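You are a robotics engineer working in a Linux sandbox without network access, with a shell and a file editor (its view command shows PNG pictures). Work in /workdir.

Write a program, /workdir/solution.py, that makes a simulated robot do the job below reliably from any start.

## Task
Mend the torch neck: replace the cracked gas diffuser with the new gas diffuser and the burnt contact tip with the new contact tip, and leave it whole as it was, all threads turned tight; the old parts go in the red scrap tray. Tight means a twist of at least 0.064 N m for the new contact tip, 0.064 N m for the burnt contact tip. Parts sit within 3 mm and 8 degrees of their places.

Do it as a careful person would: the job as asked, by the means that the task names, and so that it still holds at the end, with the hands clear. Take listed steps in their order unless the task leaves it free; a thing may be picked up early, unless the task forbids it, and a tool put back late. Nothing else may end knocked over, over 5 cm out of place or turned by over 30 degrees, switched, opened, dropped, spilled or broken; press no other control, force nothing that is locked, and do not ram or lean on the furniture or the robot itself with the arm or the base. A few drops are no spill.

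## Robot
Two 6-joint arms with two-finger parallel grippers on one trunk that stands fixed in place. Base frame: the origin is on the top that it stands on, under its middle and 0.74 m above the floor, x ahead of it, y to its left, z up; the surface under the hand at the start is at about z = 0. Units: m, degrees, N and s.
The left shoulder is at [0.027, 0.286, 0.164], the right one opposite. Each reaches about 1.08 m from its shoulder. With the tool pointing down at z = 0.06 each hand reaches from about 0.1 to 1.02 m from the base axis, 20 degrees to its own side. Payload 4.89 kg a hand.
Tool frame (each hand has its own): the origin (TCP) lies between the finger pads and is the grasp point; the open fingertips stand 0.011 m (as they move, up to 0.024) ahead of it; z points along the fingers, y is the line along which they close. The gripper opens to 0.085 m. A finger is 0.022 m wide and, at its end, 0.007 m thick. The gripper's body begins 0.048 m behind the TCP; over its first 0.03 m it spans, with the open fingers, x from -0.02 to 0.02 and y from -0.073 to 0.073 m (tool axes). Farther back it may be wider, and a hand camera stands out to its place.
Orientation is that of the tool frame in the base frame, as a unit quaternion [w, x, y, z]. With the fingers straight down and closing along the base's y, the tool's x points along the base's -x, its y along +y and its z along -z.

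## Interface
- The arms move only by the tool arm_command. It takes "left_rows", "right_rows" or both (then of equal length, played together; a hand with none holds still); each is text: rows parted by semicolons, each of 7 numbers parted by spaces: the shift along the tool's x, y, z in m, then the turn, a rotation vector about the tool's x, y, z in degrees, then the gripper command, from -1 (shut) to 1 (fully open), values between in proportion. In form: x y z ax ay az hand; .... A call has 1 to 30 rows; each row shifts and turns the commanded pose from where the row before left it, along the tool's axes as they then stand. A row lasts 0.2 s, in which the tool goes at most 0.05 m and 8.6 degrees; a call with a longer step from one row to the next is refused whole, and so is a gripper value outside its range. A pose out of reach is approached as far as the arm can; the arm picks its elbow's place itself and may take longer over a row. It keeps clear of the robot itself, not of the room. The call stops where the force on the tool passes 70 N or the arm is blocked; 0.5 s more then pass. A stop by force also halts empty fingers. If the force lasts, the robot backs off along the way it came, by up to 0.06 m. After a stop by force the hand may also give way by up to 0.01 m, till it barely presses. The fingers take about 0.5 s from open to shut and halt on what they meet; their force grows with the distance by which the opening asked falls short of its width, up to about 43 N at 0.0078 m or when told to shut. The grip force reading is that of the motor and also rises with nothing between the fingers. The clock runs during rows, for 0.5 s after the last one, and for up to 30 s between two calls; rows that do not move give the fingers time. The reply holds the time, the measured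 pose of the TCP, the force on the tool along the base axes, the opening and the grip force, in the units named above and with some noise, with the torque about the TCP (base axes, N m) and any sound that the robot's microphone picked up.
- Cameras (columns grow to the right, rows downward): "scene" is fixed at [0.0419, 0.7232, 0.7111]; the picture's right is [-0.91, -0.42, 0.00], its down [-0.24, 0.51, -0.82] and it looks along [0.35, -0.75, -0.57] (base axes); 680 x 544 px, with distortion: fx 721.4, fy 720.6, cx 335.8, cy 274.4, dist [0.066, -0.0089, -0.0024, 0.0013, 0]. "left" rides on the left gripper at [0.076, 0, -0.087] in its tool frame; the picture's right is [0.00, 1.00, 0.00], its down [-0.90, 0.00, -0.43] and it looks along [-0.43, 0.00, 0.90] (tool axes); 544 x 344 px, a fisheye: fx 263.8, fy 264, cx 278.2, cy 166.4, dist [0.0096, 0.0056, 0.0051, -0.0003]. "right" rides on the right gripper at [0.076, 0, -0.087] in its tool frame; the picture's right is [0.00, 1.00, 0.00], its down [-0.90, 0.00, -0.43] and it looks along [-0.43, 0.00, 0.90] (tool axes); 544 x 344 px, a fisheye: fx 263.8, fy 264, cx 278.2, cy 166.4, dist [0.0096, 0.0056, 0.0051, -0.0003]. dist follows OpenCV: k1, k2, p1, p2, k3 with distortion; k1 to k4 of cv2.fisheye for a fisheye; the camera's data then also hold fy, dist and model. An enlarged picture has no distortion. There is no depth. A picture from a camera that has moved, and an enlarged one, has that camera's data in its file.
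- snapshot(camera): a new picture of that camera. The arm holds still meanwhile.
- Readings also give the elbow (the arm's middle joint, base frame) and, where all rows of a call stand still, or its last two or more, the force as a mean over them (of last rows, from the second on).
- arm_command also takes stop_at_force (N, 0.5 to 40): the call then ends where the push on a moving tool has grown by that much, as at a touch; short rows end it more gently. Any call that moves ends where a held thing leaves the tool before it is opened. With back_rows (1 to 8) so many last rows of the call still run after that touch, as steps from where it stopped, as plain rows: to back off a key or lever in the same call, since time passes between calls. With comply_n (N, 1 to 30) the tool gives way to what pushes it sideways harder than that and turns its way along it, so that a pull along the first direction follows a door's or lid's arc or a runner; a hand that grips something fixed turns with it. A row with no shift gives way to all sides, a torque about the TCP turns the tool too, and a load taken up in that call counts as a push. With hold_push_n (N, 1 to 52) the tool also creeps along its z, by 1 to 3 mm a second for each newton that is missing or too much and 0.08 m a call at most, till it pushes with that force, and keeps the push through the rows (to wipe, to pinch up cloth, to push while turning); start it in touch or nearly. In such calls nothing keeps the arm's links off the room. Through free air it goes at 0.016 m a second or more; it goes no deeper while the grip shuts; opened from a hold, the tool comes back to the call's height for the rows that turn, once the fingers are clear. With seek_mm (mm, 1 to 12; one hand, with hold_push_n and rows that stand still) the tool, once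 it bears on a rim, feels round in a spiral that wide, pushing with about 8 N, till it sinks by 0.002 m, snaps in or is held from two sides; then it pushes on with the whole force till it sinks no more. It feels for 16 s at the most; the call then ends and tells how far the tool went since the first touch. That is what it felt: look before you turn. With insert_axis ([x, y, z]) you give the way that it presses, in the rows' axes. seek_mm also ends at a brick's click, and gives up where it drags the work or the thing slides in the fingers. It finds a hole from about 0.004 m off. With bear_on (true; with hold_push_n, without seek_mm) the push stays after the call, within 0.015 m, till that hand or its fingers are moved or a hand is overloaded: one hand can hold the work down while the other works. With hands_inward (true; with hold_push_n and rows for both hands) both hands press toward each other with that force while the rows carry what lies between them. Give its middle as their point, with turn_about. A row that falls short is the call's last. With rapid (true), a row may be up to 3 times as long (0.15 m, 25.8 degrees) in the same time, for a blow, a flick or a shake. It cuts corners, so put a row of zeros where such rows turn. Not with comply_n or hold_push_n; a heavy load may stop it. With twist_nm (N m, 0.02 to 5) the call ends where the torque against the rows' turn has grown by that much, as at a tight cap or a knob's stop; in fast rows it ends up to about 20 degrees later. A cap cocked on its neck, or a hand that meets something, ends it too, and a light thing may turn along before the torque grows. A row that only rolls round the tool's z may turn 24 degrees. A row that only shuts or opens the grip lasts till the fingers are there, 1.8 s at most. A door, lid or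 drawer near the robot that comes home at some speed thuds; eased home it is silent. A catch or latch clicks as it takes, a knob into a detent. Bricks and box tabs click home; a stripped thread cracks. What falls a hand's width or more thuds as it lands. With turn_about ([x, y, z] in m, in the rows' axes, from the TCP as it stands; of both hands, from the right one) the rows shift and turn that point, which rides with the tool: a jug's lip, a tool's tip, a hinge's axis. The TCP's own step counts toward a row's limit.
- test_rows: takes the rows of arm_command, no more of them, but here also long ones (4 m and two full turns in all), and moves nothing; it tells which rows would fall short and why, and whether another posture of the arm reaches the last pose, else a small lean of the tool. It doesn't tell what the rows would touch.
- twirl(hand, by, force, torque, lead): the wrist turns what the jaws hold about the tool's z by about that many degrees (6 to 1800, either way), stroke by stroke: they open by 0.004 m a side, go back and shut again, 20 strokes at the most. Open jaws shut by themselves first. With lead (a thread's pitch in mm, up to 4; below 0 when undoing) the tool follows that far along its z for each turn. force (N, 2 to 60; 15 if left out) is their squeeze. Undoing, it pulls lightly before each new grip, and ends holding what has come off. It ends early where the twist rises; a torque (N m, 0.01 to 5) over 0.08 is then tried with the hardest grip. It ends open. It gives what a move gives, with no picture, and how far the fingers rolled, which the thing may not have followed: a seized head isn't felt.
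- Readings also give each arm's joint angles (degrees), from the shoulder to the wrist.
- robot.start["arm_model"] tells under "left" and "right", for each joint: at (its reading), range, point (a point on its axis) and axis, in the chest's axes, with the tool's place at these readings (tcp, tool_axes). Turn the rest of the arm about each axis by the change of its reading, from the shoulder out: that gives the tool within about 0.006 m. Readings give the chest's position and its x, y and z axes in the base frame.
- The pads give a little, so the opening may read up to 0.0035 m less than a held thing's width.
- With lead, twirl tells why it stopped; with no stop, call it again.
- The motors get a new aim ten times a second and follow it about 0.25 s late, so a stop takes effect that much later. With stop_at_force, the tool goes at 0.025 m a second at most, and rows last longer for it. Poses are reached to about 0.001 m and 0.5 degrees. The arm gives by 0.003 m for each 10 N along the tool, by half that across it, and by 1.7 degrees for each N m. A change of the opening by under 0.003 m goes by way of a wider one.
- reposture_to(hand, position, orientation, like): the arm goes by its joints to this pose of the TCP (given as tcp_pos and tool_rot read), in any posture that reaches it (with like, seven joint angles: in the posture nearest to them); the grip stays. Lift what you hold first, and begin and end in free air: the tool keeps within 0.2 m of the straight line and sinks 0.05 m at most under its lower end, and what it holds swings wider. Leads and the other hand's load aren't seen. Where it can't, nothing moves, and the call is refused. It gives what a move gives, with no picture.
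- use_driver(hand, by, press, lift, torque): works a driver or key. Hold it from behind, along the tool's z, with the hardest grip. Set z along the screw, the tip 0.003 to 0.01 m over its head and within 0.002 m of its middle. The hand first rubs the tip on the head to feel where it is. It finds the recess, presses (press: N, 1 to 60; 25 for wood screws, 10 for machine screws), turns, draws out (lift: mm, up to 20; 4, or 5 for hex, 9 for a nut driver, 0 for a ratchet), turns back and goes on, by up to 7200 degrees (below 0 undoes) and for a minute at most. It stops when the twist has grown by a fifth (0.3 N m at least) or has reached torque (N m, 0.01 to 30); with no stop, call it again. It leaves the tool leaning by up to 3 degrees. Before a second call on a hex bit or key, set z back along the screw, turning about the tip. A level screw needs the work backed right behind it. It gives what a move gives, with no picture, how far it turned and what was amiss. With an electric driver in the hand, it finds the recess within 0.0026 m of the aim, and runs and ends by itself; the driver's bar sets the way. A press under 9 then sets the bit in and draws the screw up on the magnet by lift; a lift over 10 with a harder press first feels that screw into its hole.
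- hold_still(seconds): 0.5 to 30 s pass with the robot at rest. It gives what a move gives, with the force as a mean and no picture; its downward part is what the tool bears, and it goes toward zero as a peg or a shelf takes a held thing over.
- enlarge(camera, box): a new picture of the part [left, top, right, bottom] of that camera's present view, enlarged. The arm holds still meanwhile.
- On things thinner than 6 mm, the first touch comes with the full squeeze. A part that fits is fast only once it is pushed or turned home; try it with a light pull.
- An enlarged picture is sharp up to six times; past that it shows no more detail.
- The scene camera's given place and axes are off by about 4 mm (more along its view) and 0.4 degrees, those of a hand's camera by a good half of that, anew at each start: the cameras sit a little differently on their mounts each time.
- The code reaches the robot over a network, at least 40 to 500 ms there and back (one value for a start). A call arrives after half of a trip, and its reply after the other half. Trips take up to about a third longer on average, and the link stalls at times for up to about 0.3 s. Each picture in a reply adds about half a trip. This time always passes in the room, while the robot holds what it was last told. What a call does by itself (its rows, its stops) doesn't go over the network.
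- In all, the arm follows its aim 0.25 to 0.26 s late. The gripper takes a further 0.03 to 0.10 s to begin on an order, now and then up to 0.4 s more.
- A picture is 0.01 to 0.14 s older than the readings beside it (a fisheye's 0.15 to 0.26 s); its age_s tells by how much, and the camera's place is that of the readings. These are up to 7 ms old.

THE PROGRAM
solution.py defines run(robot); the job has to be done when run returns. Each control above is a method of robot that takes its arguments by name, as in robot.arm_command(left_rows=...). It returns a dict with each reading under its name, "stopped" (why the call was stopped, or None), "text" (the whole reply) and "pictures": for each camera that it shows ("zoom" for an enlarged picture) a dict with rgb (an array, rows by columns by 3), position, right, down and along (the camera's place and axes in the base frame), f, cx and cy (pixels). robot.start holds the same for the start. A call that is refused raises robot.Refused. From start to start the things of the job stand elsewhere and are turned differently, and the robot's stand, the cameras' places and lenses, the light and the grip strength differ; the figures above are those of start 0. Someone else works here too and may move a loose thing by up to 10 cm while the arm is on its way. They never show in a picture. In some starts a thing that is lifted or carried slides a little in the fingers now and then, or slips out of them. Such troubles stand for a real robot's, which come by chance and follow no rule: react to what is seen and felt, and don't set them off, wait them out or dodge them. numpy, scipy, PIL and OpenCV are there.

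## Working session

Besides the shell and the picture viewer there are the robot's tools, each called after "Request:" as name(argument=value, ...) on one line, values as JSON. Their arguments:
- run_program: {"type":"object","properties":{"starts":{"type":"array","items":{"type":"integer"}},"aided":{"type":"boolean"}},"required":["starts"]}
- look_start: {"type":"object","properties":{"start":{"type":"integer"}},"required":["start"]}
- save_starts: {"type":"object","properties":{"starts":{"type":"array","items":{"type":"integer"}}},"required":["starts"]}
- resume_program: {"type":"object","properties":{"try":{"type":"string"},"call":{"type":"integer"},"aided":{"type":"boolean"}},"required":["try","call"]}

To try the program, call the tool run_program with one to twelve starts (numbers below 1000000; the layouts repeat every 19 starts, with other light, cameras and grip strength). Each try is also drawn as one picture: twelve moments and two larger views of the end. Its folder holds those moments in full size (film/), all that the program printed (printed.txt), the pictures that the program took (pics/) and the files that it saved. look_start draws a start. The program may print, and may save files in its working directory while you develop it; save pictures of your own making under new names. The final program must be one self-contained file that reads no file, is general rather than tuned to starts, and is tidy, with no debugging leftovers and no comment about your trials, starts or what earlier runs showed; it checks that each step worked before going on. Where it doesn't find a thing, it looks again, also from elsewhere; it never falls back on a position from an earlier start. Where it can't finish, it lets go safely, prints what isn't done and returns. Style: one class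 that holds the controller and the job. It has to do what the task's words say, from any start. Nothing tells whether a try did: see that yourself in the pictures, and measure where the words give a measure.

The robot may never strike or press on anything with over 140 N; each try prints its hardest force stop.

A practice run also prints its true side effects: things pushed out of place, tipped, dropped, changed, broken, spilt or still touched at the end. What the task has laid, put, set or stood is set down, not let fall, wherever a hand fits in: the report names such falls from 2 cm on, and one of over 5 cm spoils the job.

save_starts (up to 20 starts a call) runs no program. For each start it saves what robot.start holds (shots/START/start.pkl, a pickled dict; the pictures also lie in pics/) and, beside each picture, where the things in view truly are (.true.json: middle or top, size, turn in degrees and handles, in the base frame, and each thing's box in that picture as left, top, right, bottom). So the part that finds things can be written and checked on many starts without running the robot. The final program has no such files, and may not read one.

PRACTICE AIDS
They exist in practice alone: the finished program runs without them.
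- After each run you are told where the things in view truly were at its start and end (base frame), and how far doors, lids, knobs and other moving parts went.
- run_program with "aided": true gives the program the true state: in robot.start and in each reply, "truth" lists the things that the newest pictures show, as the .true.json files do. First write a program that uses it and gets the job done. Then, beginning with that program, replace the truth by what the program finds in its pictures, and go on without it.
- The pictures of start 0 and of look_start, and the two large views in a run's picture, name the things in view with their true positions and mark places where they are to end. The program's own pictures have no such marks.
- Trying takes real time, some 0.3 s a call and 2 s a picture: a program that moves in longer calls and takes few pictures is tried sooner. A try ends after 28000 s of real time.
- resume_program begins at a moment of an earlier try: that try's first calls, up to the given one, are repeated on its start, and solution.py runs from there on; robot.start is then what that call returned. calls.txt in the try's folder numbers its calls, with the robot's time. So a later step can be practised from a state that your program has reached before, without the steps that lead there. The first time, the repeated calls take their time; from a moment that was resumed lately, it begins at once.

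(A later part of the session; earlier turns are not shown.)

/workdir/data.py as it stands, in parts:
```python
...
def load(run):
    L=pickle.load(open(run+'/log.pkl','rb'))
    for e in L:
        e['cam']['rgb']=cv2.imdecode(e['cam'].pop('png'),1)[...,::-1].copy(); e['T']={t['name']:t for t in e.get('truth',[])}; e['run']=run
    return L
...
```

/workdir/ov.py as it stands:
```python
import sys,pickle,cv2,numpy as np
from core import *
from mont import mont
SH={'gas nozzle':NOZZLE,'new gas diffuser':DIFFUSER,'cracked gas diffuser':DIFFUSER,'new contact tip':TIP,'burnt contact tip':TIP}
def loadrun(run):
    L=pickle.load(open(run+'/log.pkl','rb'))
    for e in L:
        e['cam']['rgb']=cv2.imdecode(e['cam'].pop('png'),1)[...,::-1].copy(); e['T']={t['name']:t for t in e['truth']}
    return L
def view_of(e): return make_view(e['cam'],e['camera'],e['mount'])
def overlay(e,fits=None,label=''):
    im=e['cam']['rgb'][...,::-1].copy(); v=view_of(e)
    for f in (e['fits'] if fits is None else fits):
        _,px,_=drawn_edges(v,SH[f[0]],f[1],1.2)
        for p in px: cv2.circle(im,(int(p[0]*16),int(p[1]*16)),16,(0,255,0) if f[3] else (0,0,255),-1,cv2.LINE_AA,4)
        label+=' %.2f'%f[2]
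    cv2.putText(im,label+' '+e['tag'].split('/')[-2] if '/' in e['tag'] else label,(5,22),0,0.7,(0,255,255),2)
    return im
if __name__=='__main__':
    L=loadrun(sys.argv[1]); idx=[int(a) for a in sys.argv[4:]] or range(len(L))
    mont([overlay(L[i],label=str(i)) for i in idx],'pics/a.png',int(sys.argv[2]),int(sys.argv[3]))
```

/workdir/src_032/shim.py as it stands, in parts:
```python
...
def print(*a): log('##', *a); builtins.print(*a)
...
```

Request:
run_program(starts=[300,301,302,303,304,305,306,307,308,309,310,311], aided=false)

```text
start 300: the program ran to its end; ended at 533 s after 262 calls; force stops 0; side effects: none; picture: runs/032_start300/film.png
truly, at the start (base frame, m): new gas diffuser middle [0.208, 0.181, 0.023], turned 38.0 degrees; new contact tip middle [0.305, 0.082, 0.019], turned -149.0 degrees; gas nozzle middle [0.225, 0.0, 0.152], turned -90.0 degrees; burnt contact tip middle [0.225, 0.0, 0.169], turned -90.0 degrees; red scrap tray top [0.238, -0.224, 0.004], turned -61.0 degrees; leaflet middle [0.534, -0.067, 0.133], turned -108.0 degrees
truly, at the end (base frame, m): new gas diffuser middle [0.225, 0.0, 0.146], turned -30.0 degrees; new contact tip middle [0.225, 0.0, 0.169], turned -29.0 degrees; gas nozzle middle [0.225, 0.0, 0.151], turned -100.0 degrees; cracked gas diffuser middle [0.227, -0.21, 0.015], turned -92.0 degrees; burnt contact tip middle [0.25, -0.246, 0.023], turned -87.0 degrees; red scrap tray top [0.238, -0.224, 0.004], turned -61.0 degrees; leaflet middle [0.534, -0.067, 0.133], turned -108.0 degrees; red scrap tray middle [0.238, -0.224, 0.013], turned -61.0 degrees
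Trouble: the new gas diffuser isn't where it was
The torch neck is mended.

start 301: the program ran to its end; ended at 564 s after 226 calls; force stops 0; side effects: none; picture: runs/032_start301/film.png
truly, at the start (base frame, m): new gas diffuser middle [0.323, 0.259, 0.011], turned -143.0 degrees; new contact tip middle [0.167, -0.029, 0.019], turned -54.0 degrees; gas nozzle middle [0.275, 0.0, 0.152], turned -90.0 degrees; burnt contact tip middle [0.275, 0.0, 0.169], turned -90.0 degrees; red scrap tray top [0.19, -0.264, 0.004], turned -107.0 degrees; leaflet middle [0.513, 0.023, 0.133], turned -93.0 degrees
truly, at the end (base frame, m): new gas diffuser middle [0.275, 0.0, 0.146], turned -168.0 degrees; new contact tip middle [0.275, 0.0, 0.169], turned 87.0 degrees; gas nozzle middle [0.275, 0.0, 0.151], turned -101.0 degrees; cracked gas diffuser middle [0.182, -0.294, 0.015], turned -90.0 degrees; burnt contact tip middle [0.207, -0.231, 0.01], turned -64.0 degrees; red scrap tray top [0.19, -0.264, 0.004], turned -107.0 degrees; leaflet middle [0.513, 0.023, 0.133], turned -93.0 degrees; red scrap tray middle [0.19, -0.264, 0.013], turned -107.0 degrees
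The torch neck is mended.

start 302: the program ran to its end; ended at 489 s after 211 calls; force stops 0; side effects: none; picture: runs/032_start302/film.png
truly, at the start (base frame, m): new gas diffuser middle [0.191, 0.173, 0.011], turned -61.0 degrees; new contact tip middle [0.301, 0.176, 0.019], turned -173.0 degrees; gas nozzle middle [0.275, 0.1, 0.152], turned -90.0 degrees; burnt contact tip middle [0.275, 0.1, 0.169], turned -90.0 degrees; red scrap tray top [0.284, -0.167, 0.004], turned -68.0 degrees; leaflet middle [0.501, 0.155, 0.133], turned -96.0 degrees
truly, at the end (base frame, m): new gas diffuser middle [0.275, 0.1, 0.146], turned -39.0 degrees; new contact tip middle [0.275, 0.1, 0.169], turned -86.0 degrees; gas nozzle middle [0.275, 0.1, 0.151], turned -100.0 degrees; cracked gas diffuser middle [0.276, -0.15, 0.015], turned -32.0 degrees; burnt contact tip middle [0.293, -0.187, 0.023], turned -90.0 degrees; red scrap tray top [0.284, -0.167, 0.004], turned -68.0 degrees; red scrap tray middle [0.284, -0.167, 0.013], turned -68.0 degrees
The torch neck is mended.

start 303: the program ran to its end; ended at 599 s after 261 calls; force stops 0; side effects: none; picture: runs/032_start303/film.png
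truly, at the start (base frame, m): new gas diffuser middle [0.296, 0.282, 0.023], turned -19.0 degrees; new contact tip middle [0.182, 0.068, 0.019], turned -155.0 degrees; gas nozzle middle [0.275, 0.1, 0.152], turned -90.0 degrees; burnt contact tip middle [0.275, 0.1, 0.169], turned -90.0 degrees; red scrap tray top [0.327, -0.125, 0.004], turned -61.0 degrees; leaflet middle [0.543, 0.046, 0.133], turned -93.0 degrees
truly, at the end (base frame, m): new gas diffuser middle [0.275, 0.1, 0.146], turned -50.0 degrees; new contact tip middle [0.275, 0.1, 0.169], turned 34.0 degrees; gas nozzle middle [0.275, 0.1, 0.151], turned -100.0 degrees; cracked gas diffuser middle [0.313, -0.107, 0.015], turned 152.0 degrees; burnt contact tip middle [0.338, -0.142, 0.023], turned -87.0 degrees; red scrap tray top [0.327, -0.125, 0.004], turned -61.0 degrees; red scrap tray middle [0.327, -0.125, 0.013], turned -61.0 degrees
Trouble: the new gas diffuser isn't where it was
The torch neck is mended.

start 304: the program ran to its end; ended at 606 s after 220 calls; force stops 0; side effects: none; picture: runs/032_start304/film.png
truly, at the start (base frame, m): new gas diffuser middle [0.372, 0.123, 0.011], turned 70.0 degrees; new contact tip middle [0.192, -0.014, 0.019], turned -63.0 degrees; gas nozzle middle [0.275, 0.05, 0.152], turned -90.0 degrees; burnt contact tip middle [0.275, 0.05, 0.169], turned -90.0 degrees; red scrap tray top [0.175, -0.141, 0.004], turned -63.0 degrees; leaflet middle [0.576, 0.067, 0.133], turned -107.0 degrees
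truly, at the end (base frame, m): new gas diffuser middle [0.275, 0.05, 0.146], turned 32.0 degrees; new contact tip middle [0.275, 0.05, 0.169], turned 150.0 degrees; gas nozzle middle [0.275, 0.05, 0.151], turned -100.0 degrees; cracked gas diffuser middle [0.187, -0.16, 0.015], turned -90.0 degrees; burnt contact tip middle [0.167, -0.121, 0.023], turned -89.0 degrees; red scrap tray top [0.175, -0.141, 0.004], turned -63.0 degrees; red scrap tray middle [0.175, -0.141, 0.013], turned -63.0 degrees
The torch neck is mended.

start 305: the program ran to its end; ended at 551 s after 254 calls; force stops 0; side effects: none; picture: runs/032_start305/film.png
truly, at the start (base frame, m): new gas diffuser middle [0.347, 0.031, 0.011], turned 159.0 degrees; new contact tip middle [0.104, 0.135, 0.019], turned -149.0 degrees; gas nozzle middle [0.275, -0.05, 0.152], turned -90.0 degrees; burnt contact tip middle [0.275, -0.05, 0.169], turned -90.0 degrees; red scrap tray top [0.368, -0.273, 0.004], turned -79.0 degrees; leaflet middle [0.51, 0.03, 0.133], turned -95.0 degrees
truly, at the end (base frame, m): new gas diffuser middle [0.275, -0.05, 0.146], turned 149.0 degrees; new contact tip middle [0.275, -0.05, 0.169], turned 21.0 degrees; gas nozzle middle [0.275, -0.05, 0.151], turned -100.0 degrees; cracked gas diffuser middle [0.364, -0.253, 0.015], turned -178.0 degrees; burnt contact tip middle [0.375, -0.293, 0.023], turned -120.0 degrees; red scrap tray top [0.368, -0.273, 0.004], turned -79.0 degrees; leaflet middle [0.51, 0.03, 0.133], turned -95.0 degrees; red scrap tray middle [0.368, -0.273, 0.013], turned -79.0 degrees
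Trouble: the new gas diffuser isn't where it was
The torch neck is mended.

start 306: the program ran to its end; ended at 532 s after 224 calls; force stops 0; side effects: none; picture: runs/032_start306/film.png
truly, at the start (base frame, m): new gas diffuser middle [0.208, 0.117, 0.011], turned 135.0 degrees; new contact tip middle [0.094, 0.065, 0.019], turned 76.0 degrees; gas nozzle middle [0.225, 0.05, 0.152], turned -90.0 degrees; burnt contact tip middle [0.225, 0.05, 0.169], turned -90.0 degrees; red scrap tray top [0.095, -0.163, 0.004], turned -119.0 degrees; leaflet middle [0.476, -0.009, 0.133], turned -92.0 degrees
truly, at the end (base frame, m): new gas diffuser middle [0.225, 0.05, 0.146], turned -129.0 degrees; new contact tip middle [0.225, 0.05, 0.169], turned -160.0 degrees; gas nozzle middle [0.225, 0.05, 0.151], turned -100.0 degrees; cracked gas diffuser middle [0.079, -0.187, 0.015], turned -88.0 degrees; burnt contact tip middle [0.114, -0.132, 0.01], turned 151.0 degrees; red scrap tray top [0.096, -0.163, 0.004], turned -119.0 degrees; leaflet middle [0.476, -0.009, 0.133], turned -92.0 degrees
The torch neck is mended.

start 307: the program ran to its end; ended at 572 s after 221 calls; force stops 0; side effects: none; picture: runs/032_start307/film.png
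truly, at the start (base frame, m): new gas diffuser middle [0.15, -0.001, 0.011], turned 121.0 degrees; new contact tip middle [0.222, 0.025, 0.019], turned -84.0 degrees; gas nozzle middle [0.225, -0.05, 0.152], turned -90.0 degrees; burnt contact tip middle [0.225, -0.05, 0.169], turned -90.0 degrees; red scrap tray top [0.257, -0.312, 0.004], turned -83.0 degrees; leaflet middle [0.434, 0.012, 0.133], turned -93.0 degrees
truly, at the end (base frame, m): new gas diffuser middle [0.225, -0.05, 0.146], turned -144.0 degrees; new contact tip middle [0.225, -0.05, 0.169], turned -153.0 degrees; gas nozzle middle [0.225, -0.05, 0.151], turned -100.0 degrees; cracked gas diffuser middle [0.256, -0.335, 0.015], turned -89.0 degrees; burnt contact tip middle [0.263, -0.273, 0.01], turned 151.0 degrees; red scrap tray top [0.257, -0.312, 0.004], turned -83.0 degrees; leaflet middle [0.434, 0.012, 0.133], turned -93.0 degrees; red scrap tray middle [0.257, -0.312, 0.013], turned -83.0 degrees
The torch neck is mended.

start 308: the program ran to its end; ended at 555 s after 235 calls; force stops 0; side effects: none; picture: runs/032_start308/film.png
truly, at the start (base frame, m): new gas diffuser middle [0.25, 0.054, 0.019], turned -6.0 degrees; new contact tip middle [0.197, 0.15, 0.019], turned 133.0 degrees; gas nozzle middle [0.275, 0.05, 0.152], turned -90.0 degrees; burnt contact tip middle [0.275, 0.05, 0.169], turned -90.0 degrees; red scrap tray top [0.162, -0.199, 0.004], turned -80.0 degrees; leaflet middle [0.49, 0.085, 0.133], turned -97.0 degrees
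truly, at the end (base frame, m): new gas diffuser middle [0.275, 0.05, 0.146], turned 91.0 degrees; new contact tip middle [0.275, 0.05, 0.169], turned -90.0 degrees; gas nozzle middle [0.275, 0.05, 0.151], turned -95.0 degrees; cracked gas diffuser middle [0.166, -0.226, 0.015], turned -100.0 degrees; burnt contact tip middle [0.163, -0.169, 0.01], turned 20.0 degrees; red scrap tray top [0.162, -0.199, 0.004], turned -80.0 degrees; red scrap tray middle [0.162, -0.199, 0.013], turned -80.0 degrees
The torch neck is mended.

start 309: the program ran to its end; ended at 550 s after 231 calls; force stops 0; side effects: none; picture: runs/032_start309/film.png
truly, at the start (base frame, m): new gas diffuser middle [0.153, 0.123, 0.011], turned 33.0 degrees; new contact tip middle [0.117, 0.147, 0.019], turned 88.0 degrees; gas nozzle middle [0.225, 0.0, 0.152], turned -90.0 degrees; burnt contact tip middle [0.225, 0.0, 0.169], turned -90.0 degrees; red scrap tray top [0.158, -0.256, 0.004], turned -74.0 degrees; leaflet middle [0.513, 0.014, 0.133], turned -94.0 degrees
truly, at the end (base frame, m): new gas diffuser middle [0.225, 0.0, 0.146], turned 81.0 degrees; new contact tip middle [0.225, 0.0, 0.169], turned -149.0 degrees; gas nozzle middle [0.225, 0.0, 0.151], turned -107.0 degrees; cracked gas diffuser middle [0.162, -0.288, 0.015], turned -61.0 degrees; burnt contact tip middle [0.158, -0.217, 0.01], turned -169.0 degrees; red scrap tray top [0.158, -0.256, 0.004], turned -74.0 degrees; leaflet middle [0.513, 0.014, 0.133], turned -94.0 degrees; red scrap tray middle [0.158, -0.256, 0.013], turned -74.0 degrees
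The torch neck is mended.

start 310: the program ran to its end; ended at 502 s after 218 calls; force stops 0; side effects: none; picture: runs/032_start310/film.png
truly, at the start (base frame, m): new gas diffuser middle [0.341, 0.187, 0.011], turned -33.0 degrees; new contact tip middle [0.127, -0.059, 0.019], turned 65.0 degrees; gas nozzle middle [0.275, 0.0, 0.152], turned -90.0 degrees; burnt contact tip middle [0.275, 0.0, 0.169], turned -90.0 degrees; red scrap tray top [0.236, -0.235, 0.004], turned -112.0 degrees; leaflet middle [0.552, -0.101, 0.133], turned -85.0 degrees
truly, at the end (base frame, m): new gas diffuser middle [0.275, 0.0, 0.146], turned 16.0 degrees; new contact tip middle [0.275, 0.0, 0.169], turned -93.0 degrees; gas nozzle middle [0.275, 0.0, 0.151], turned -100.0 degrees; cracked gas diffuser middle [0.226, -0.261, 0.015], turned -89.0 degrees; burnt contact tip middle [0.253, -0.203, 0.01], turned 148.0 degrees; red scrap tray top [0.236, -0.235, 0.004], turned -112.0 degrees; leaflet middle [0.552, -0.101, 0.133], turned -85.0 degrees; red scrap tray middle [0.236, -0.235, 0.013], turned -112.0 degrees
The torch neck is mended.

start 311: the program ran to its end; ended at 537 s after 215 calls; force stops 0; side effects: none; picture: runs/032_start311/film.png
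truly, at the start (base frame, m): new gas diffuser middle [0.204, 0.135, 0.011], turned 137.0 degrees; new contact tip middle [0.346, -0.016, 0.019], turned 102.0 degrees; gas nozzle middle [0.275, 0.0, 0.152], turned -90.0 degrees; burnt contact tip middle [0.275, 0.0, 0.169], turned -90.0 degrees; red scrap tray top [0.22, -0.206, 0.004], turned -113.0 degrees; leaflet middle [0.539, -0.132, 0.133], turned -70.0 degrees
truly, at the end (base frame, m): new gas diffuser middle [0.275, 0.0, 0.146], turned 131.0 degrees; new contact tip middle [0.275, 0.0, 0.169], turned -94.0 degrees; gas nozzle middle [0.275, 0.0, 0.151], turned -100.0 degrees; cracked gas diffuser middle [0.21, -0.228, 0.015], turned -87.0 degrees; burnt contact tip middle [0.227, -0.169, 0.01], turned 175.0 degrees; red scrap tray top [0.22, -0.206, 0.004], turned -113.0 degrees; leaflet middle [0.539, -0.132, 0.133], turned -70.0 degrees; red scrap tray middle [0.22, -0.206, 0.013], turned -113.0 degrees
The torch neck is mended.
```

View /workdir/runs/032_start306/film.png

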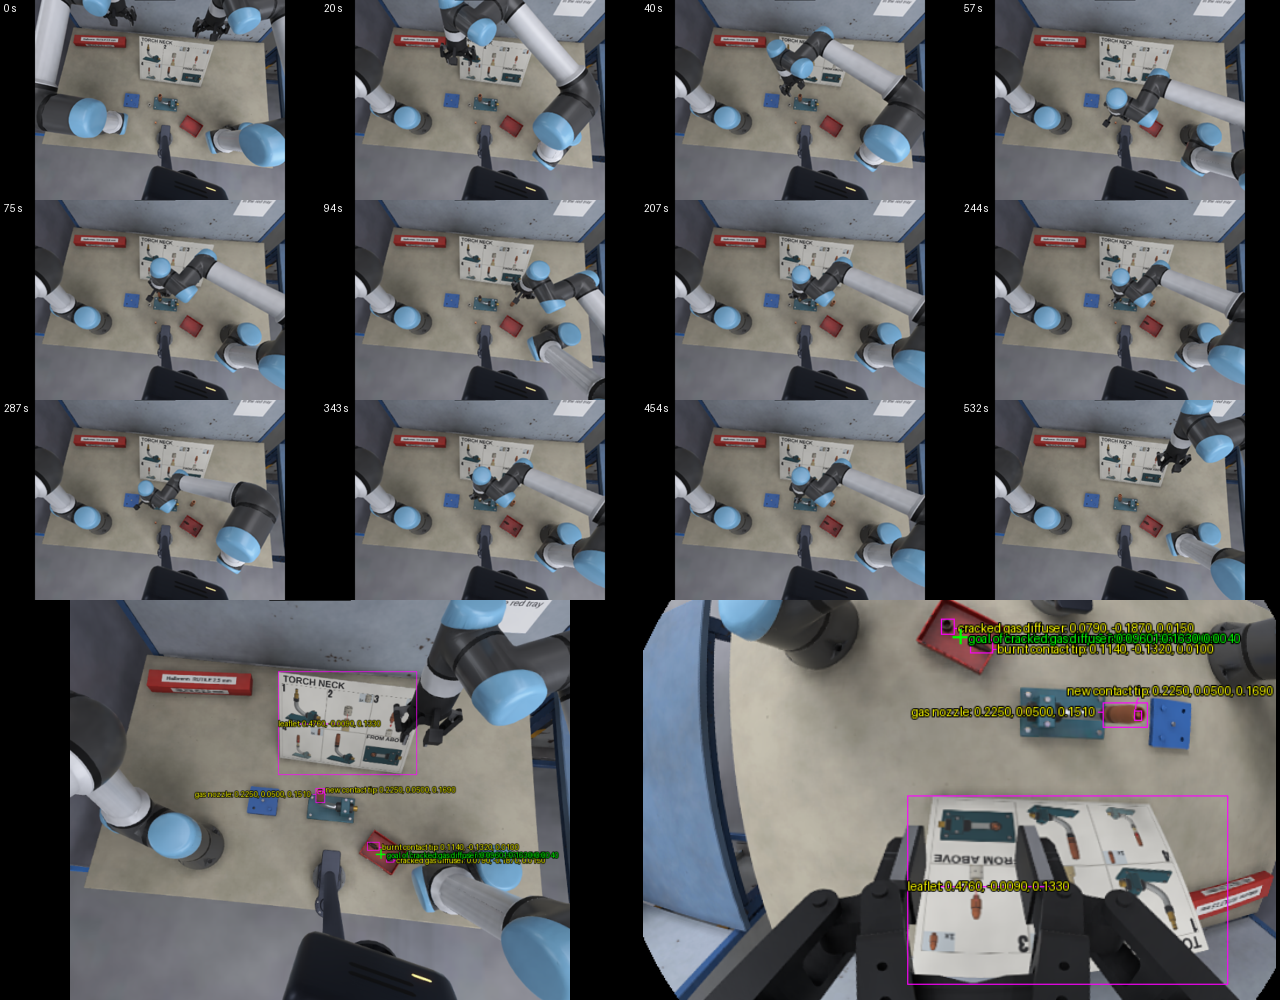

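```bash
cd /workdir; sed -n 134,178p runs/031_start251/out.txt | cut -c1-220; cat runs/031_start251/printed.txt | head -40; cat camp.py
```

```text
185 272 survey/approach/move [268.1 -199.5 419.6] h-25 l12 F [-0.1 -0.2 -0.4] Tz -0.02 w 30.0     
189 276 survey/approach/move [299.6 -190.6 420.3] h65 l12 F [-1.0 -0.1 -0.6] Tz 0.00 w 30.0     
193 281 survey/approach/move [270.4 100.0 419.7] h-25 l12 F [-0.2 -0.3 0.4] Tz 0.01 w 30.0     
197 285 survey/approach/move [300.0 149.6 419.1] h65 l12 F [0.6 0.2 -0.5] Tz -0.01 w 30.0     
   SCAN (0.95, 0.1, -0.6) [162.0 -200.0] 100 0.66
   SCAN (-0.6, 0.6, -0.4) [276.0 244.0] 0 0.71
   SCAN (-0.02, 0.04, 0.45) [399.0 100.0] -6 0.59
201 290 overlook/approach/move [236.9 94.5 241.5] h60 l0 F [0.3 0.0 0.6] Tz -0.03 w 30.0     
   MATCH 33 new contact tip FAIL sup [0.26 0.23 0.27 0.22] [247.7 65.3 7.1] tilt 90.0 tone [-0.28 0.15 -0.61] err [28.7 -15.7 -0.9] tilt 104 1.3s
205 295 overlook/approach/move [134.9 -135.8 241.6] h60 l0 F [-0.1 -0.1 0.5] Tz -0.02 w 30.0     
   MATCH 34 new contact tip FAIL sup [0.26 0.21 0.25 0.19] [130.0 -146.0 11.1] tilt 90.0 tone [0.97 0.06 -0.88] err [-89.0 -227.0 3.1] tilt 104 1.0s
209 300 survey/approach/move [300.0 -150.7 419.9] h0 l12 F [-0.4 -0.3 0.0] Tz 0.01 w 30.0     
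213 304 survey/approach/move [330.6 -140.0 419.5] h90 l12 F [-0.1 0.0 0.3] Tz 0.00 w 30.0     
217 309 survey/approach/move [300.3 149.8 418.8] h0 l12 F [0.7 -0.7 -0.5] Tz -0.01 w 30.0     
221 314 survey/approach/move [329.7 200.5 419.1] h90 l12 F [-0.8 1.0 0.7] Tz 0.01 w 30.0     
   SCAN (0.95, 0.1, -0.6) [165.0 -200.0] 100 0.62
   SCAN (-0.6, 0.6, -0.4) [276.0 241.0] 0 0.72
   SCAN (-0.02, 0.04, 0.45) [396.0 94.0] -6 0.58
225 319 overlook/approach/move [224.7 98.0 242.2] h90 l0 F [-0.1 -0.5 -0.5] Tz -0.01 w 30.0     
   MATCH 39 new contact tip FAIL sup [0.31 0.35 0.38 0.22] [250.0 51.3 19.0] tilt 0.0 tone [-0.22 0.13 -1.20] err [31.0 -29.7 11.0] tilt 104 1.7s
229 324 survey/approach/move [328.9 -99.3 420.2] h25 l12 F [-0.2 0.4 1.0] Tz 0.03 w 30.0     
233 329 survey/approach/move [359.6 -90.4 419.1] h115 l12 F [-0.2 0.0 -0.5] Tz -0.01 w 30.0     
237 334 survey/approach/move [329.8 200.2 419.0] h25 l12 F [-0.9 -0.4 0.0] Tz 0.00 w 30.0     
240 test_rows right hand would fall short: row 2, 3, 4 (row 2: joint 3 at its end (1 is at the shoulder); short by 0.007 m and 8.0 degrees; no clear posture reaches the last 
241 test_rows right hand would fall short: row 10, 11 (row 10: joint 3 at its end (1 is at the shoulder); short by 0.01 m and 1.0 degrees; no clear posture reaches the last p
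243 338 survey/approach/move [344.3 224.9 418.8] h102 l12 F [1.0 0.2 -0.6] Tz 0.01 w 30.0     
   SCAN (0.95, 0.1, -0.6) [162.0 -200.0] 100 0.62
   SCAN (-0.6, 0.6, -0.4) [279.0 241.0] 0 0.76
   SCAN (-0.02, 0.04, 0.45) [396.0 94.0] -8 0.65
247 344 overlook/approach/move [224.3 97.2 240.9] h90 l0 F [0.0 -0.1 -0.6] Tz -0.02 w 30.0     
   MATCH 44 new contact tip FAIL sup [0.34 0.21 0.19 0.36] [218.7 81.3 7.1] tilt 90.0 tone [0.45 -0.30 -0.43] err [-0.3 0.3 -0.9] tilt 104 1.9s
251 348 overlook/approach/move [225.5 96.9 358.7] h90 l0 F [0.2 -0.6 -1.0] Tz 0.01 w 30.0     
252 351 overlook/approach/move [561.0 -114.3 359.5] h60 l15 F [-0.8 -0.5 0.2] Tz 0.00 w 30.0     
253 352 overlook/approach/move [561.3 -113.1 247.4] h60 l15 F [-0.9 -0.5 0.5] Tz 0.01 w 30.0  stopped in row 3 (right hand): the force on the tool passed its limit at 70 N (the readings are from after the stop); th   
## Trouble: stopped in row 3 (right hand): the force on the tool passed its limit at 70 N (the readings are from after the stop); the commanded pose is now the measured one
255 356 back_away/set_fingers [562.2 -112.8 247.7] h60 l15 F [-0.3 0.6 0.0] Tz 0.01 w 39.8     
256 359 back_away/press [556.9 -122.3 308.0] h60 l15 F [-0.3 -0.2 0.1] Tz -0.01 w 39.8     
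258 360 sight_on_torch/approach/move [555.8 -121.5 360.6] h60 l15 F [0.2 1.4 0.3] Tz -0.01 w 39.8     
259 363 sight_on_torch/approach/move [261.6 25.1 359.2] h60 l25 F [0.3 0.5 0.2] Tz 0.01 w 39.8     
260 364 sight_on_torch/approach/move [261.2 25.8 232.9] h60 l25 F [0.1 -0.5 0.6] Tz 0.02 w 39.8     
   MATCH 45 new contact tip FAIL sup [0.58 0.58 0.58 0.58] [275.7 50.1 170.2] tilt 0.0 tone [0.20 -0.02 -1.10] err [56.7 -30.9 162.2] tilt 104 0.7s
264 368 sight_on_torch/approach/move [247.7 50.6 232.4] h-0 l25 F [0.8 -0.1 1.0] Tz 0.00 w 39.8     
   MATCH 46 new contact tip FAIL sup [0.60 0.59 0.59 0.59] [275.7 50.1 169.9] tilt 0.0 tone [0.19 -0.02 -1.06] err [56.7 -30.9 161.9] tilt 104 1.5s
268 373 survey/approach/move [269.8 -199.8 419.2] h-25 l12 F [-0.1 0.0 -0.1] Tz 0.02 w 39.8     
272 377 survey/approach/move [300.3 -190.1 419.4] h65 l12 F [0.1 0.4 0.4] Tz -0.01 w 39.8     
noz:149 tip:FAIL noz:96 dif:162 noz:FAIL dif:126
calls 1045 pics 195 time 1377.0 real 2391

_call = Dev.call
_c = SimpleNamespace(armed=False, rng=None)
def _dcall(s, control, **a):
    names = [f.name for f in traceback.extract_stack()]
    if control == 'arm_command' and s.held and _c.armed and 'approach' in names:
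        rows = a['right_rows'].split(';')
        if _c.rng.random() < min(1, len(rows) / 9):
            _c.armed = False; k = int(_c.rng.integers(0, len(rows)))
            g = ' %.3f' % (2 * (s.state['right_gripper_width'] + 0.008) / OPEN - 1)
            rows = [r if i < k else r.rsplit(' ', 1)[0] + g for i, r in enumerate(rows)]
            r = _call(s, control, right_rows=';'.join(rows))
            log('DROP', s.held.name, k, len(rows), f1(s.tool()[:3, 3] * 1000, 0))
            return dict(_call(s, control, right_rows='0 0 0 0 0 0 -1'), stopped='dropped')
    return _call(s, control, **a)
Dev.call = _dcall
def _mend(s):
    global print
    _c.rng = np.random.default_rng(int(abs(s.robot.start['right_tcp_pos'][0]) * 1e4) + SEED)
    say, print = print, lambda *a: log('##', *a)
    for step in (s.park_left_arm, s.look_round, s.remove_nozzle): s.persevere(step)
    parts, out = [s.nozzle, s.new_tip, s.new_diffuser], []
    for k in range(CYCLES):
        if not parts: break
        part = parts[k % len(parts)]; _c.armed = True; s.mishaps = []; t0 = s.state['time_s']
        ok = s.persevere(lambda: (s.bring_over_torch(part, 50), s.put_aside()))
        t = s.T.get(part.name, {})
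        log('CYCLE', k, part.name, ok, t.get('centre'), t.get('tilt'))
        out.append('%s:%s' % (part.name.split()[-1][:3], '%.0f' % (s.state['time_s'] - t0) if ok else 'FAIL'))
        if not ok:
            parts.remove(part)
            if s.held: break
    print = say
    print(' '.join(out))
Dev.mend = _mend
SEED, CYCLES = 1, 6
```

```bash
cd /workdir; python3 - <<'E'
import json,glob
for f in sorted(glob.glob('shots/4/pics/*scene*.true.json')):
    for t in json.load(open(f)):
        if 'leaf' in t['name']: print(t)
E
ls shots shots/4/pics; grep -n "70 N" runs/031_start251/out.txt | cut -c1-120; sed -n 345,356p runs/031_start251/calls.txt | cut -c1-200
```

```text
shots:
0
1
10
11
12
13
14
15
16
17
18
19
1904
1910
2
23
29
3
33
4
42
48
5
570004
570010
6
7
8
9

shots/4/pics:
000_left.json
000_left.png
000_left.true.json
000_right.json
000_right.png
000_right.true.json
000_scene.json
000_scene.png
000_scene.true.json
167:253 352 overlook/approach/move [561.3 -113.1 247.4] h60 l15 F [-0.9 -0.5 0.5] Tz 0.01 w 30.0  stopped in row 3 (righ
168:## Trouble: stopped in row 3 (right hand): the force on the tool passed its limit at 70 N (the readings are from aft
384:677 858 overlook/approach/move [532.5 -75.8 244.5] h0 l15 F [0.1 -0.5 0.2] Tz -0.03 w 73.7  stopped in row 3 (right 
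385:## Trouble: stopped in row 3 (right hand): the force on the tool passed its limit at 70 N (the readings are from aft
345 464.2 s arm_command
346 467.4 s arm_command
347 467.6 s test_rows
348 469.0 s arm_command
349 470.1 s hold_still
350 470.2 s enlarge
351 470.8 s test_rows
352 473.1 s arm_command
353 474.2 s hold_still
354 474.3 s enlarge
355 475.2 s test_rows
356 477.4 s arm_commandTraceback (most recent call last):
  File "<stdin>", line 4, in <module>
TypeError: string indices must be integers, not 'str'
```

View /workdir/shots/4/pics/000_scene.png

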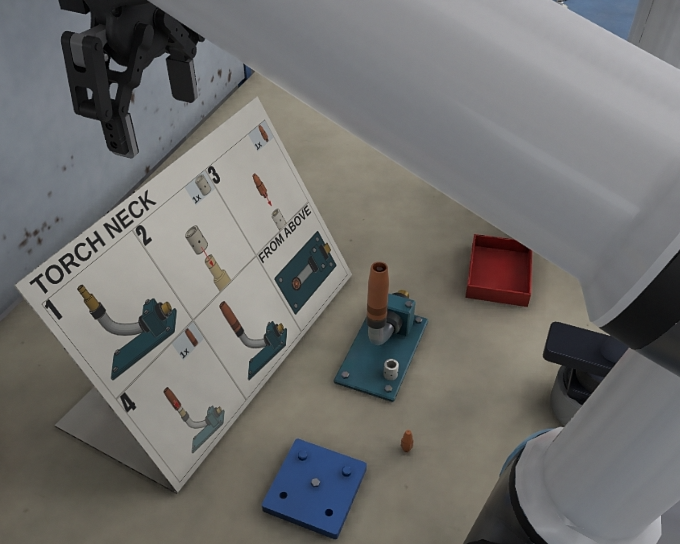

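```bash
cd /workdir; python3 - <<'E'
import json,glob,pickle
d=json.load(open('shots/4/pics/000_scene.true.json'))
print(type(d), list(d)[:5])
for t in (d if isinstance(d,list) else d[list(d)[-1]]): 
    if 'leaf' in str(t): print(t)
L=pickle.load(open('runs/031_start251/log.pkl','rb'))
last=None
for i,e in enumerate(L):
    for t in e['truth']:
        if 'leaf' in t['name']:
            s=(t.get('centre'),t.get('yaw',t.get('turn')),t.get('tilt'))
            if s!=last: print(i,e['n'],t); last=s
E
sed -n 378,388p runs/031_start251/out.txt | cut -c1-200; grep -n "SCAN (-0.02" runs/031_start251/out.txt | head -20
```

```text
<class 'dict'> ['time_s', 'things']
{'name': 'leaflet', 'centre': [0.49, 0.085, 0.133], 'size': [0.42, 0.193, 0.265], 'yaw': -97.0, 'tilt': 0, 'foot_top_z': [0.0, 0.265], 'box': [12, 94, 352, 496]}
1 10 {'name': 'leaflet', 'centre': [0.49, 0.085, 0.133], 'size': [0.42, 0.193, 0.265], 'yaw': -97.0, 'tilt': 0, 'foot_top_z': [0.0, 0.265]}
62 335 {'name': 'leaflet', 'centre': [0.49, 0.085, 0.133], 'size': [0.42, 0.193, 0.265], 'yaw': -98.0, 'tilt': 0, 'foot_top_z': [0.0, 0.265]}
89 450 {'name': 'leaflet', 'centre': [0.488, 0.085, 0.133], 'size': [0.42, 0.193, 0.265], 'yaw': -98.0, 'tilt': 0, 'foot_top_z': [0.0, 0.265]}
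115 562 {'name': 'leaflet', 'centre': [0.484, 0.084, 0.133], 'size': [0.42, 0.193, 0.265], 'yaw': -99.0, 'tilt': 0, 'foot_top_z': [0.0, 0.265]}
142 684 {'name': 'leaflet', 'centre': [0.478, 0.085, 0.133], 'size': [0.42, 0.193, 0.265], 'yaw': -100.0, 'tilt': 0, 'foot_top_z': [0.0, 0.265]}
   SCAN (-0.6, 0.6, -0.4) [279.0 241.0] 0 0.76
   SCAN (-0.02, 0.04, 0.45) [390.0 94.0] -8 0.66
671 848 overlook/approach/move [224.6 98.0 242.8] h90 l0 F [0.2 0.3 -0.5] Tz -0.01 w 70.1     
   MATCH 141 new contact tip FAIL sup [0.21 0.38 0.19 0.36] [250.1 51.7 19.0] tilt 0.0 tone [-0.20 0.13 -1.26] err [31.1 -29.3 11.0] tilt 104 1.0s
675 853 overlook/approach/move [224.1 98.5 361.4] h90 l0 F [0.1 -1.0 0.4] Tz 0.01 w 70.1     
676 856 overlook/approach/move [532.2 -76.2 357.5] h0 l15 F [0.0 0.1 -0.8] Tz -0.01 w 70.1     
677 858 overlook/approach/move [532.5 -75.8 244.5] h0 l15 F [0.1 -0.5 0.2] Tz -0.03 w 73.7  stopped in row 3 (right hand): the force on the tool passed its limit at 70 N (the readings are from after t
## Trouble: stopped in row 3 (right hand): the force on the tool passed its limit at 70 N (the readings are from after the stop); the commanded pose is now the measured one
CYCLE 1 new contact tip False [0.219, 0.081, 0.008] 104
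678 859 take/pick_up/set_fingers [532.5 -75.8 244.6] h0 l15 F [-0.4 -0.4 0.0] Tz -0.02 w 39.3     
680 862 pick_up/approach/move [532.1 -76.0 361.0] h0 l15 F [-0.3 -0.8 0.0] Tz 0.00 w 39.3     
9:   SCAN (-0.02, 0.04, 0.45) [396.0 82.0] -6 0.53
25:   SCAN (-0.02, 0.04, 0.45) [396.0 94.0] -6 0.53
68:   SCAN (-0.02, 0.04, 0.45) [396.0 91.0] -6 0.68
140:   SCAN (-0.02, 0.04, 0.45) [399.0 100.0] -6 0.59
151:   SCAN (-0.02, 0.04, 0.45) [396.0 94.0] -6 0.58
162:   SCAN (-0.02, 0.04, 0.45) [396.0 94.0] -8 0.65
183:   SCAN (-0.02, 0.04, 0.45) [396.0 97.0] -6 0.55
192:   SCAN (-0.02, 0.04, 0.45) [396.0 94.0] -6 0.55
203:   SCAN (-0.02, 0.04, 0.45) [396.0 94.0] -8 0.68
228:   SCAN (-0.02, 0.04, 0.45) [396.0 94.0] -6 0.58
245:   SCAN (-0.02, 0.04, 0.45) [396.0 94.0] -6 0.58
262:   SCAN (-0.02, 0.04, 0.45) [396.0 94.0] -8 0.65
292:   SCAN (-0.02, 0.04, 0.45) [396.0 97.0] -8 0.57
309:   SCAN (-0.02, 0.04, 0.45) [396.0 100.0] -8 0.56
322:   SCAN (-0.02, 0.04, 0.45) [396.0 97.0] -8 0.69
351:   SCAN (-0.02, 0.04, 0.45) [390.0 103.0] -8 0.61
366:   SCAN (-0.02, 0.04, 0.45) [387.0 73.0] -8 0.54
379:   SCAN (-0.02, 0.04, 0.45) [390.0 94.0] -8 0.66
413:   SCAN (-0.02, 0.04, 0.45) [384.0 100.0] -8 0.57
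480:   SCAN (-0.02, 0.04, 0.45) [384.0 100.0] -10 0.56
```

```bash
cd /workdir; python3 - <<'E'
import json,numpy as np,cv2
c=json.load(open('shots/4/pics/000_scene.json')); print(c)
R=np.column_stack([c['right'],c['down'],c['along']]); p=np.array(c['position'])
K=np.array([[c['f'],0,c['cx']],[0,c.get('fy',c['f']),c['cy']],[0,0,1]])
def bp(u,v,z):
    x,y=cv2.undistortPoints(np.array([[[u,v]]],float),K,np.array(c['dist']))[0,0]
    r=R@[x,y,1]; return p+r*(z-p[2])/r[2]
for n,u,v,z in (('front left',178,491,0),('front right',352,276,0),('foot back left',55,426,0),('top left',17,285,.265),('top right',259,98,.265)): print(n,bp(u,v,z).round(3))
E
sed -n 195,222p runs/031_start251/out.txt | cut -c1-150
```

```text
{'position': [0.0881, 0.647, 0.7566], 'right': [-0.9289, -0.3703, 0.0], 'down': [-0.2539, 0.6368, -0.7281], 'along': [0.2696, -0.6763, -0.6855], 'f': 721.4, 'cx': 335.8, 'cy': 274.4, 'fy': 720.6, 'dist': [0.066, -0.0089, -0.0024, 0.0013, 0], 'model': 'radial', 'age_s': 0.103}
front left [0.42  0.307 0.   ]
front right [ 0.361 -0.105  0.   ]
foot back left [0.607 0.285 0.   ]
top left [0.562 0.291 0.265]
top right [ 0.504 -0.119  0.265]
308 420 survey/approach/move [330.0 -100.3 420.4] h25 l12 F [-0.3 0.4 -0.2] Tz 0.06 w 39.8     
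312 425 survey/approach/move [360.9 -89.9 419.4] h115 l12 F [0.8 -0.5 0.4] Tz 0.02 w 39.8     
316 429 survey/approach/move [329.7 200.2 418.6] h25 l12 F [-0.8 0.4 0.1] Tz 0.02 w 39.8     
319 test_rows right hand would fall short: row 2, 3, 4 (row 2: joint 3 at its end (1 is at the shoulder); short by 0.007 m and 8.0 degrees; no clear p
320 test_rows right hand would fall short: row 10, 11 (row 10: joint 3 at its end (1 is at the shoulder); short by 0.01 m and 1.0 degrees; no clear po
322 434 survey/approach/move [344.8 224.7 418.7] h103 l12 F [0.3 1.3 -0.1] Tz -0.03 w 39.8     
   SCAN (0.95, 0.1, -0.6) [162.0 -200.0] 100 0.64
   SCAN (-0.6, 0.6, -0.4) [279.0 241.0] 0 0.75
   SCAN (-0.02, 0.04, 0.45) [396.0 94.0] -8 0.68
326 441 overlook/approach/move [562.1 -109.7 359.6] h60 l15 F [0.5 0.2 0.7] Tz 0.02 w 39.8     
327 442 overlook/approach/move [563.6 -109.6 246.8] h60 l15 F [-0.4 -1.7 14.6] Tz -0.02 w 40.4     
   MATCH 61 new contact tip FAIL sup [0.22 0.21 0.17 0.14] [562.0 -62.0 19.0] tilt 0.0 tone [-0.03 0.03 0.04] err [343.0 -143.0 11.0] tilt 104 2.7s
331 446 overlook/approach/move [562.0 -110.4 360.0] h60 l15 F [0.0 0.0 0.2] Tz -0.01 w 40.0     
332 449 overlook/approach/move [236.0 93.2 359.0] h60 l0 F [-0.3 -0.1 0.8] Tz 0.03 w 40.0     
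333 450 overlook/approach/move [237.0 93.8 240.5] h60 l0 F [0.2 0.4 0.1] Tz 0.04 w 40.0     
   MATCH 62 new contact tip FAIL sup [0.25 0.24 0.22 0.25] [246.7 64.2 7.1] tilt 90.0 tone [-0.28 0.15 -0.70] err [27.7 -16.8 -0.9] tilt 104 1.0s
337 455 overlook/approach/move [253.2 -112.7 226.6] h60 l15 F [0.1 -0.1 -0.2] Tz 0.03 w 40.0     
   MATCH 63 new contact tip FAIL sup [0.15 0.20 0.19 0.19] [200.3 -151.2 7.1] tilt 90.0 tone [0.31 -0.03 -0.79] err [-18.7 -232.2 -0.9] tilt 104 1.0s
341 458 overlook/approach/move [216.2 -131.0 240.7] h60 l0 F [0.6 0.8 0.1] Tz -0.02 w 40.0     
   MATCH 64 new contact tip FAIL sup [0.24 0.19 0.21 0.22] [196.3 -135.6 7.1] tilt 90.0 tone [0.55 -0.01 -0.73] err [-22.7 -216.6 -0.9] tilt 104 3.1s
## Trouble: the new contact tip is nowhere to be seen
345 464 back_away/set_fingers [215.8 -130.9 240.4] h60 l0 F [-1.0 -0.6 0.1] Tz 0.00 w 50.0     
346 467 back_away/press [215.8 -130.3 300.7] h60 l0 F [-0.3 0.2 0.1] Tz -0.02 w 50.0     
348 469 sight_on_torch/approach/move [261.7 23.7 230.4] h60 l25 F [0.9 -0.2 -0.5] Tz -0.01 w 50.0     
   MATCH 65 new contact tip FAIL sup [0.56 0.56 0.50 0.56] [275.7 50.1 170.2] tilt 0.0 tone [0.20 -0.02 -1.22] err [56.7 -30.9 162.2] tilt 104 0.4s
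352 473 sight_on_torch/approach/move [247.6 49.7 231.2] h-0 l25 F [1.2 -0.2 -0.7] Tz -0.02 w 50.0     
   MATCH 66 new contact tip FAIL sup [0.60 0.60 0.60 0.60] [275.7 50.1 169.8] tilt 0.0 tone [0.19 -0.02 -1.08] err [56.7 -30.9 161.8] tilt 104 0.9s
356 477 survey/approach/move [269.8 -199.9 418.8] h-25 l12 F [0.1 -0.7 -0.5] Tz -0.03 w 50.0     
```

```bash
cd /workdir; cat seg.sh; sh seg.sh 031s255 1 60 | cut -c1-230
```

```text
# usage: seg.sh run cycle nlines
awk -v k=$2 'BEGIN{c=0} c==k{print} /^CYCLE/{c++}' runs/$(echo $1 | sed 's/s/_start/')/out.txt | sed -n '/DROP/,$p' | grep -v "settle/move\|approach/move\|set_fingers\|let_go/move\|pick_up/move\|SCAN\|back_away" | sed 's/tone.*err/err/; s/ F \[/ F[/; s/Tz [-0-9.]* //; s/contact //; s/gas //' | cut -c1-140 | head -$3
DROP new tip 1 5 [373 99 281]
## Trouble: the new tip slipped out of the fingers
   MATCH 31 new tip FAIL sup [0.61 0.61 0.61 0.61] [274.5 -0.6 169.9] tilt 0.0 err [-83.5 -76.6 163.9] tilt 90 0.6s
   MATCH 32 new tip FAIL sup [0.61 0.61 0.55 0.52] [274.5 -0.7 169.8] tilt 0.0 err [-83.5 -76.7 163.8] tilt 90 0.9s
   MATCH 37 new tip OK sup [0.57 0.57 0.42 0.30] [357.1 75.6 6.8] tilt 90.0 err [-0.9 -0.4 0.8] tilt 90 1.1s
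   MATCH 38 new tip OK sup [0.72 0.72 0.49 0.24] [356.9 75.5 6.8] tilt 90.0 err [-1.1 -0.5 0.8] tilt 90 2.1s
245 338 pick_up/reach_round/press [357.7 78.4 27.1] h206 l0 F[0.0 1.4 0.6] w 26.9     
   MATCH 39 new tip OK sup [0.78 0.78 0.78 0.46] [357.9 75.7 38.9] tilt 90.6 err [-0.1 -0.3 0.9] tilt 90 0.7s
   HOLD new tip True [-3.2 -0.0 19.9] -> [-3.7 0.4 19.9] skew 90.0
254 351 put_aside/set_down/press [402.5 220.6 26.6] h180 l0 F[0.5 0.0 0.6] w 14.4 foot -106.7 STOP21   
   MATCH 40 new tip OK sup [0.73 0.73 0.36 0.34] [399.4 220.2 6.8] tilt 90.0 err [-0.6 -0.8 0.8] tilt 90 2.0s
264 363 pick_up/reach_round/press [370.0 236.3 58.3] h181 l46 F[-0.3 -1.0 0.6] w 26.7  stopped in row 4 (right hand): the arm was blocked (f
## Trouble: the fingers met something on the way to the new tip
   MATCH 41 new tip OK sup [0.73 0.73 0.38 0.34] [399.5 220.2 6.8] tilt 90.0 err [-0.5 -0.8 0.8] tilt 90 0.9s
273 377 pick_up/reach_round/press [370.6 235.4 59.5] h180 l46 F[-0.1 -0.1 -0.6] w 26.8  stopped in row 4 (right hand): the arm was blocked (
## Trouble: the fingers met something on the way to the new tip
   MATCH 42 new tip OK sup [0.74 0.74 0.35 0.33] [399.6 220.1 6.8] tilt 90.0 err [-0.4 -0.9 0.8] tilt 90 0.9s
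282 391 pick_up/reach_round/press [369.2 234.1 60.8] h180 l46 F[-0.3 0.1 0.0] w 26.8  stopped in row 3 (right hand): the arm was blocked (fo
## Trouble: the fingers met something on the way to the new tip
   MATCH 43 new tip OK sup [0.74 0.74 0.39 0.24] [399.6 220.4 6.8] tilt 90.0 err [-0.4 -0.6 0.8] tilt 90 1.1s
291 405 pick_up/reach_round/press [371.9 235.1 59.1] h180 l45 F[-0.7 0.2 -0.3] w 27.1  stopped in row 4 (right hand): the arm was blocked (f
## Trouble: the fingers met something on the way to the new tip
   MATCH 44 new tip OK sup [0.73 0.73 0.37 0.34] [399.4 220.1 6.8] tilt 90.0 err [-0.6 -0.9 0.8] tilt 90 0.8s
300 419 pick_up/reach_round/press [369.6 236.0 59.4] h181 l45 F[0.4 -0.3 -1.0] w 26.8  stopped in row 3 (right hand): the arm was blocked (f
## Trouble: the fingers met something on the way to the new tip
CYCLE 1 new tip False [0.4, 0.221, 0.006] 90
```

```bash
cd /workdir; sh seg.sh 031s251 4 50 | cut -c1-200; cat plan.py; cat t11.py
```

```text
DROP nozzle 5 7 [157 177 360]
## Trouble: the nozzle slipped out of the fingers
   MATCH 170 nozzle FAIL sup [0.32 0.20] [275.6 50.2 136.4] tilt 0.0 err [117.6 -127.8 97.4] tilt 0 0.4s
   MATCH 171 nozzle FAIL sup [0.34 0.21] [275.7 50.1 136.4] tilt 0.0 err [117.7 -127.9 97.4] tilt 0 0.4s
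899 test_rows right hand would fall short: row 2, 3, 4 (row 2: joint 3 at its end (1 is at the shoulder); short by 0.007 m and 8.0 degrees; 
900 test_rows right hand would fall short: row 10, 11 (row 10: joint 3 at its end (1 is at the shoulder); short by 0.01 m and 1.0 degrees; n
   MATCH 176 nozzle OK sup [0.56 0.56 0.14 0.41] [214.9 103.4 13.0] tilt 90.0 err [56.9 -74.6 -26.0] tilt 0 2.6s
   MATCH 177 nozzle OK sup [0.56 0.56 0.37 0.34] [213.5 102.8 13.3] tilt 90.0 err [55.5 -75.2 -25.7] tilt 0 1.5s
914 1184 pick_up/reach_round/press [215.3 103.3 38.4] h-5 l0 F[-0.6 0.2 0.6] w 39.0  STOP6   
## Trouble: the fingers met something on the way to the nozzle
   MATCH 178 nozzle OK sup [0.57 0.57 0.36 0.34] [214.4 103.0 13.2] tilt 90.0 err [56.4 -75.0 -25.8] tilt 0 1.3s
923 1198 pick_up/reach_round/press [215.0 103.2 38.4] h-4 l1 F[0.1 0.3 0.9] w 39.0  STOP6   
## Trouble: the fingers met something on the way to the nozzle
   MATCH 179 nozzle OK sup [0.65 0.64 0.36 0.33] [214.7 103.2 13.3] tilt 90.0 err [56.7 -74.8 -25.7] tilt 0 1.7s
934 1220 pick_up/reach_round/press [215.8 104.1 38.7] h175 l0 F[-0.7 0.2 1.9] w 38.6  STOP6   
## Trouble: the fingers met something on the way to the nozzle
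   MATCH 180 nozzle OK sup [0.66 0.66 0.38 0.42] [214.8 103.1 13.3] tilt 90.0 err [56.8 -74.9 -25.7] tilt 0 1.9s
943 1235 pick_up/reach_round/press [215.7 102.8 38.3] h175 l0 F[0.1 0.3 2.0] w 38.9  STOP6   
## Trouble: the fingers met something on the way to the nozzle
   MATCH 181 nozzle OK sup [0.63 0.63 0.47 0.33] [214.5 103.1 13.1] tilt 90.0 err [56.5 -74.9 -25.9] tilt 0 1.8s
952 1251 pick_up/reach_round/press [209.0 103.3 34.7] h175 l22 F[0.3 0.4 1.5] w 39.0  STOP9   
## Trouble: the fingers met something on the way to the nozzle
CYCLE 4 nozzle False [0.158, 0.178, 0.039] 0
import re,pickle,sys
from ov import *
np.set_printoptions(precision=1,suppress=True,linewidth=200)
class Fake:
    class Refused(Exception): pass
    def __init__(s,lay): s.start=pickle.load(open(f'shots/{lay}/start.pkl','rb'))
    def test_rows(s,**k): return {'text':'every row is in reach'}
def build(run):
    lay=int(run.split('start')[1])%19; m=TorchMender(Fake(lay)); txt=open(run+'/out.txt').read()
    sc=re.findall(r'SCAN \(.*?\) \[(\S+) (\S+)\] (\S+) ',txt)[:7]; sc=sc[4:7]+sc[3:4] if len(sc)>6 and "NEWSCAN" in txt else sc[:4]
    P=[pose_of([float(x)/1e3,float(y)/1e3,0],turn(float(a)*UP)) for x,y,a in sc]
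    m.tray,m.peg_plate,m.leaflet,m.stand=P
    m.collar=np.array(re.search(r'CALIB \[(.*?)\]',txt)[1].split(),float)/1e3
    if np.linalg.norm(placed(m.stand,NECK_ON_STAND)-m.collar)>0.03: m.stand=m.stand@pose_of(axes=turn(180*UP))
    m.stand=shifted(m.stand,m.collar-placed(m.stand,NECK_ON_STAND))
    for e in loadrun(run):
        for f in e['fits']:
            for p in (m.new_tip,m.new_diffuser):
                if f[0]==p.name and f[3] and p.pose is None: p.pose=f[1]
    return m
if __name__=='__main__':
    m=build(sys.argv[1]); p=m.new_diffuser; ob=m.obstacles(p)
    print(p.pose)
    for h in bearing(p.pose[:3,2])+np.array([0,-12,12,180]):
        for l in (0,-10,10,-20,20):
            g=grasp_on(p.shape,p.pose,h,l); s=standoff_of(p.shape,p.pose,g)
            print(round(wrapped(h)),l,m.room(g,ob,0.033)*1e3,m.room(s,ob,0.033)*1e3)
from plan import *
run='runs/030_start276'; m=build(run); L=loadrun(run)
m.nozzle.pose=pose_of([0.34,-0.099,0]); p=m.new_diffuser; p.pose=L[32]['fits'][0][1]
m.aim=hand_pose([0.22,0.044,0.3],150); m.tool=lambda:m.aim; m.state=dict(m.state,right_gripper_width=0.033)
G=m.grasps(p); print(len(G))
for g in G[:6]: print('h%.0f l%.0f'%(heading_of(g[1]),angle_between(-UP,g[1][:3,2])),m.room(g[1],m.obstacles(p))*1e3,m.route(*g) is not None)
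```

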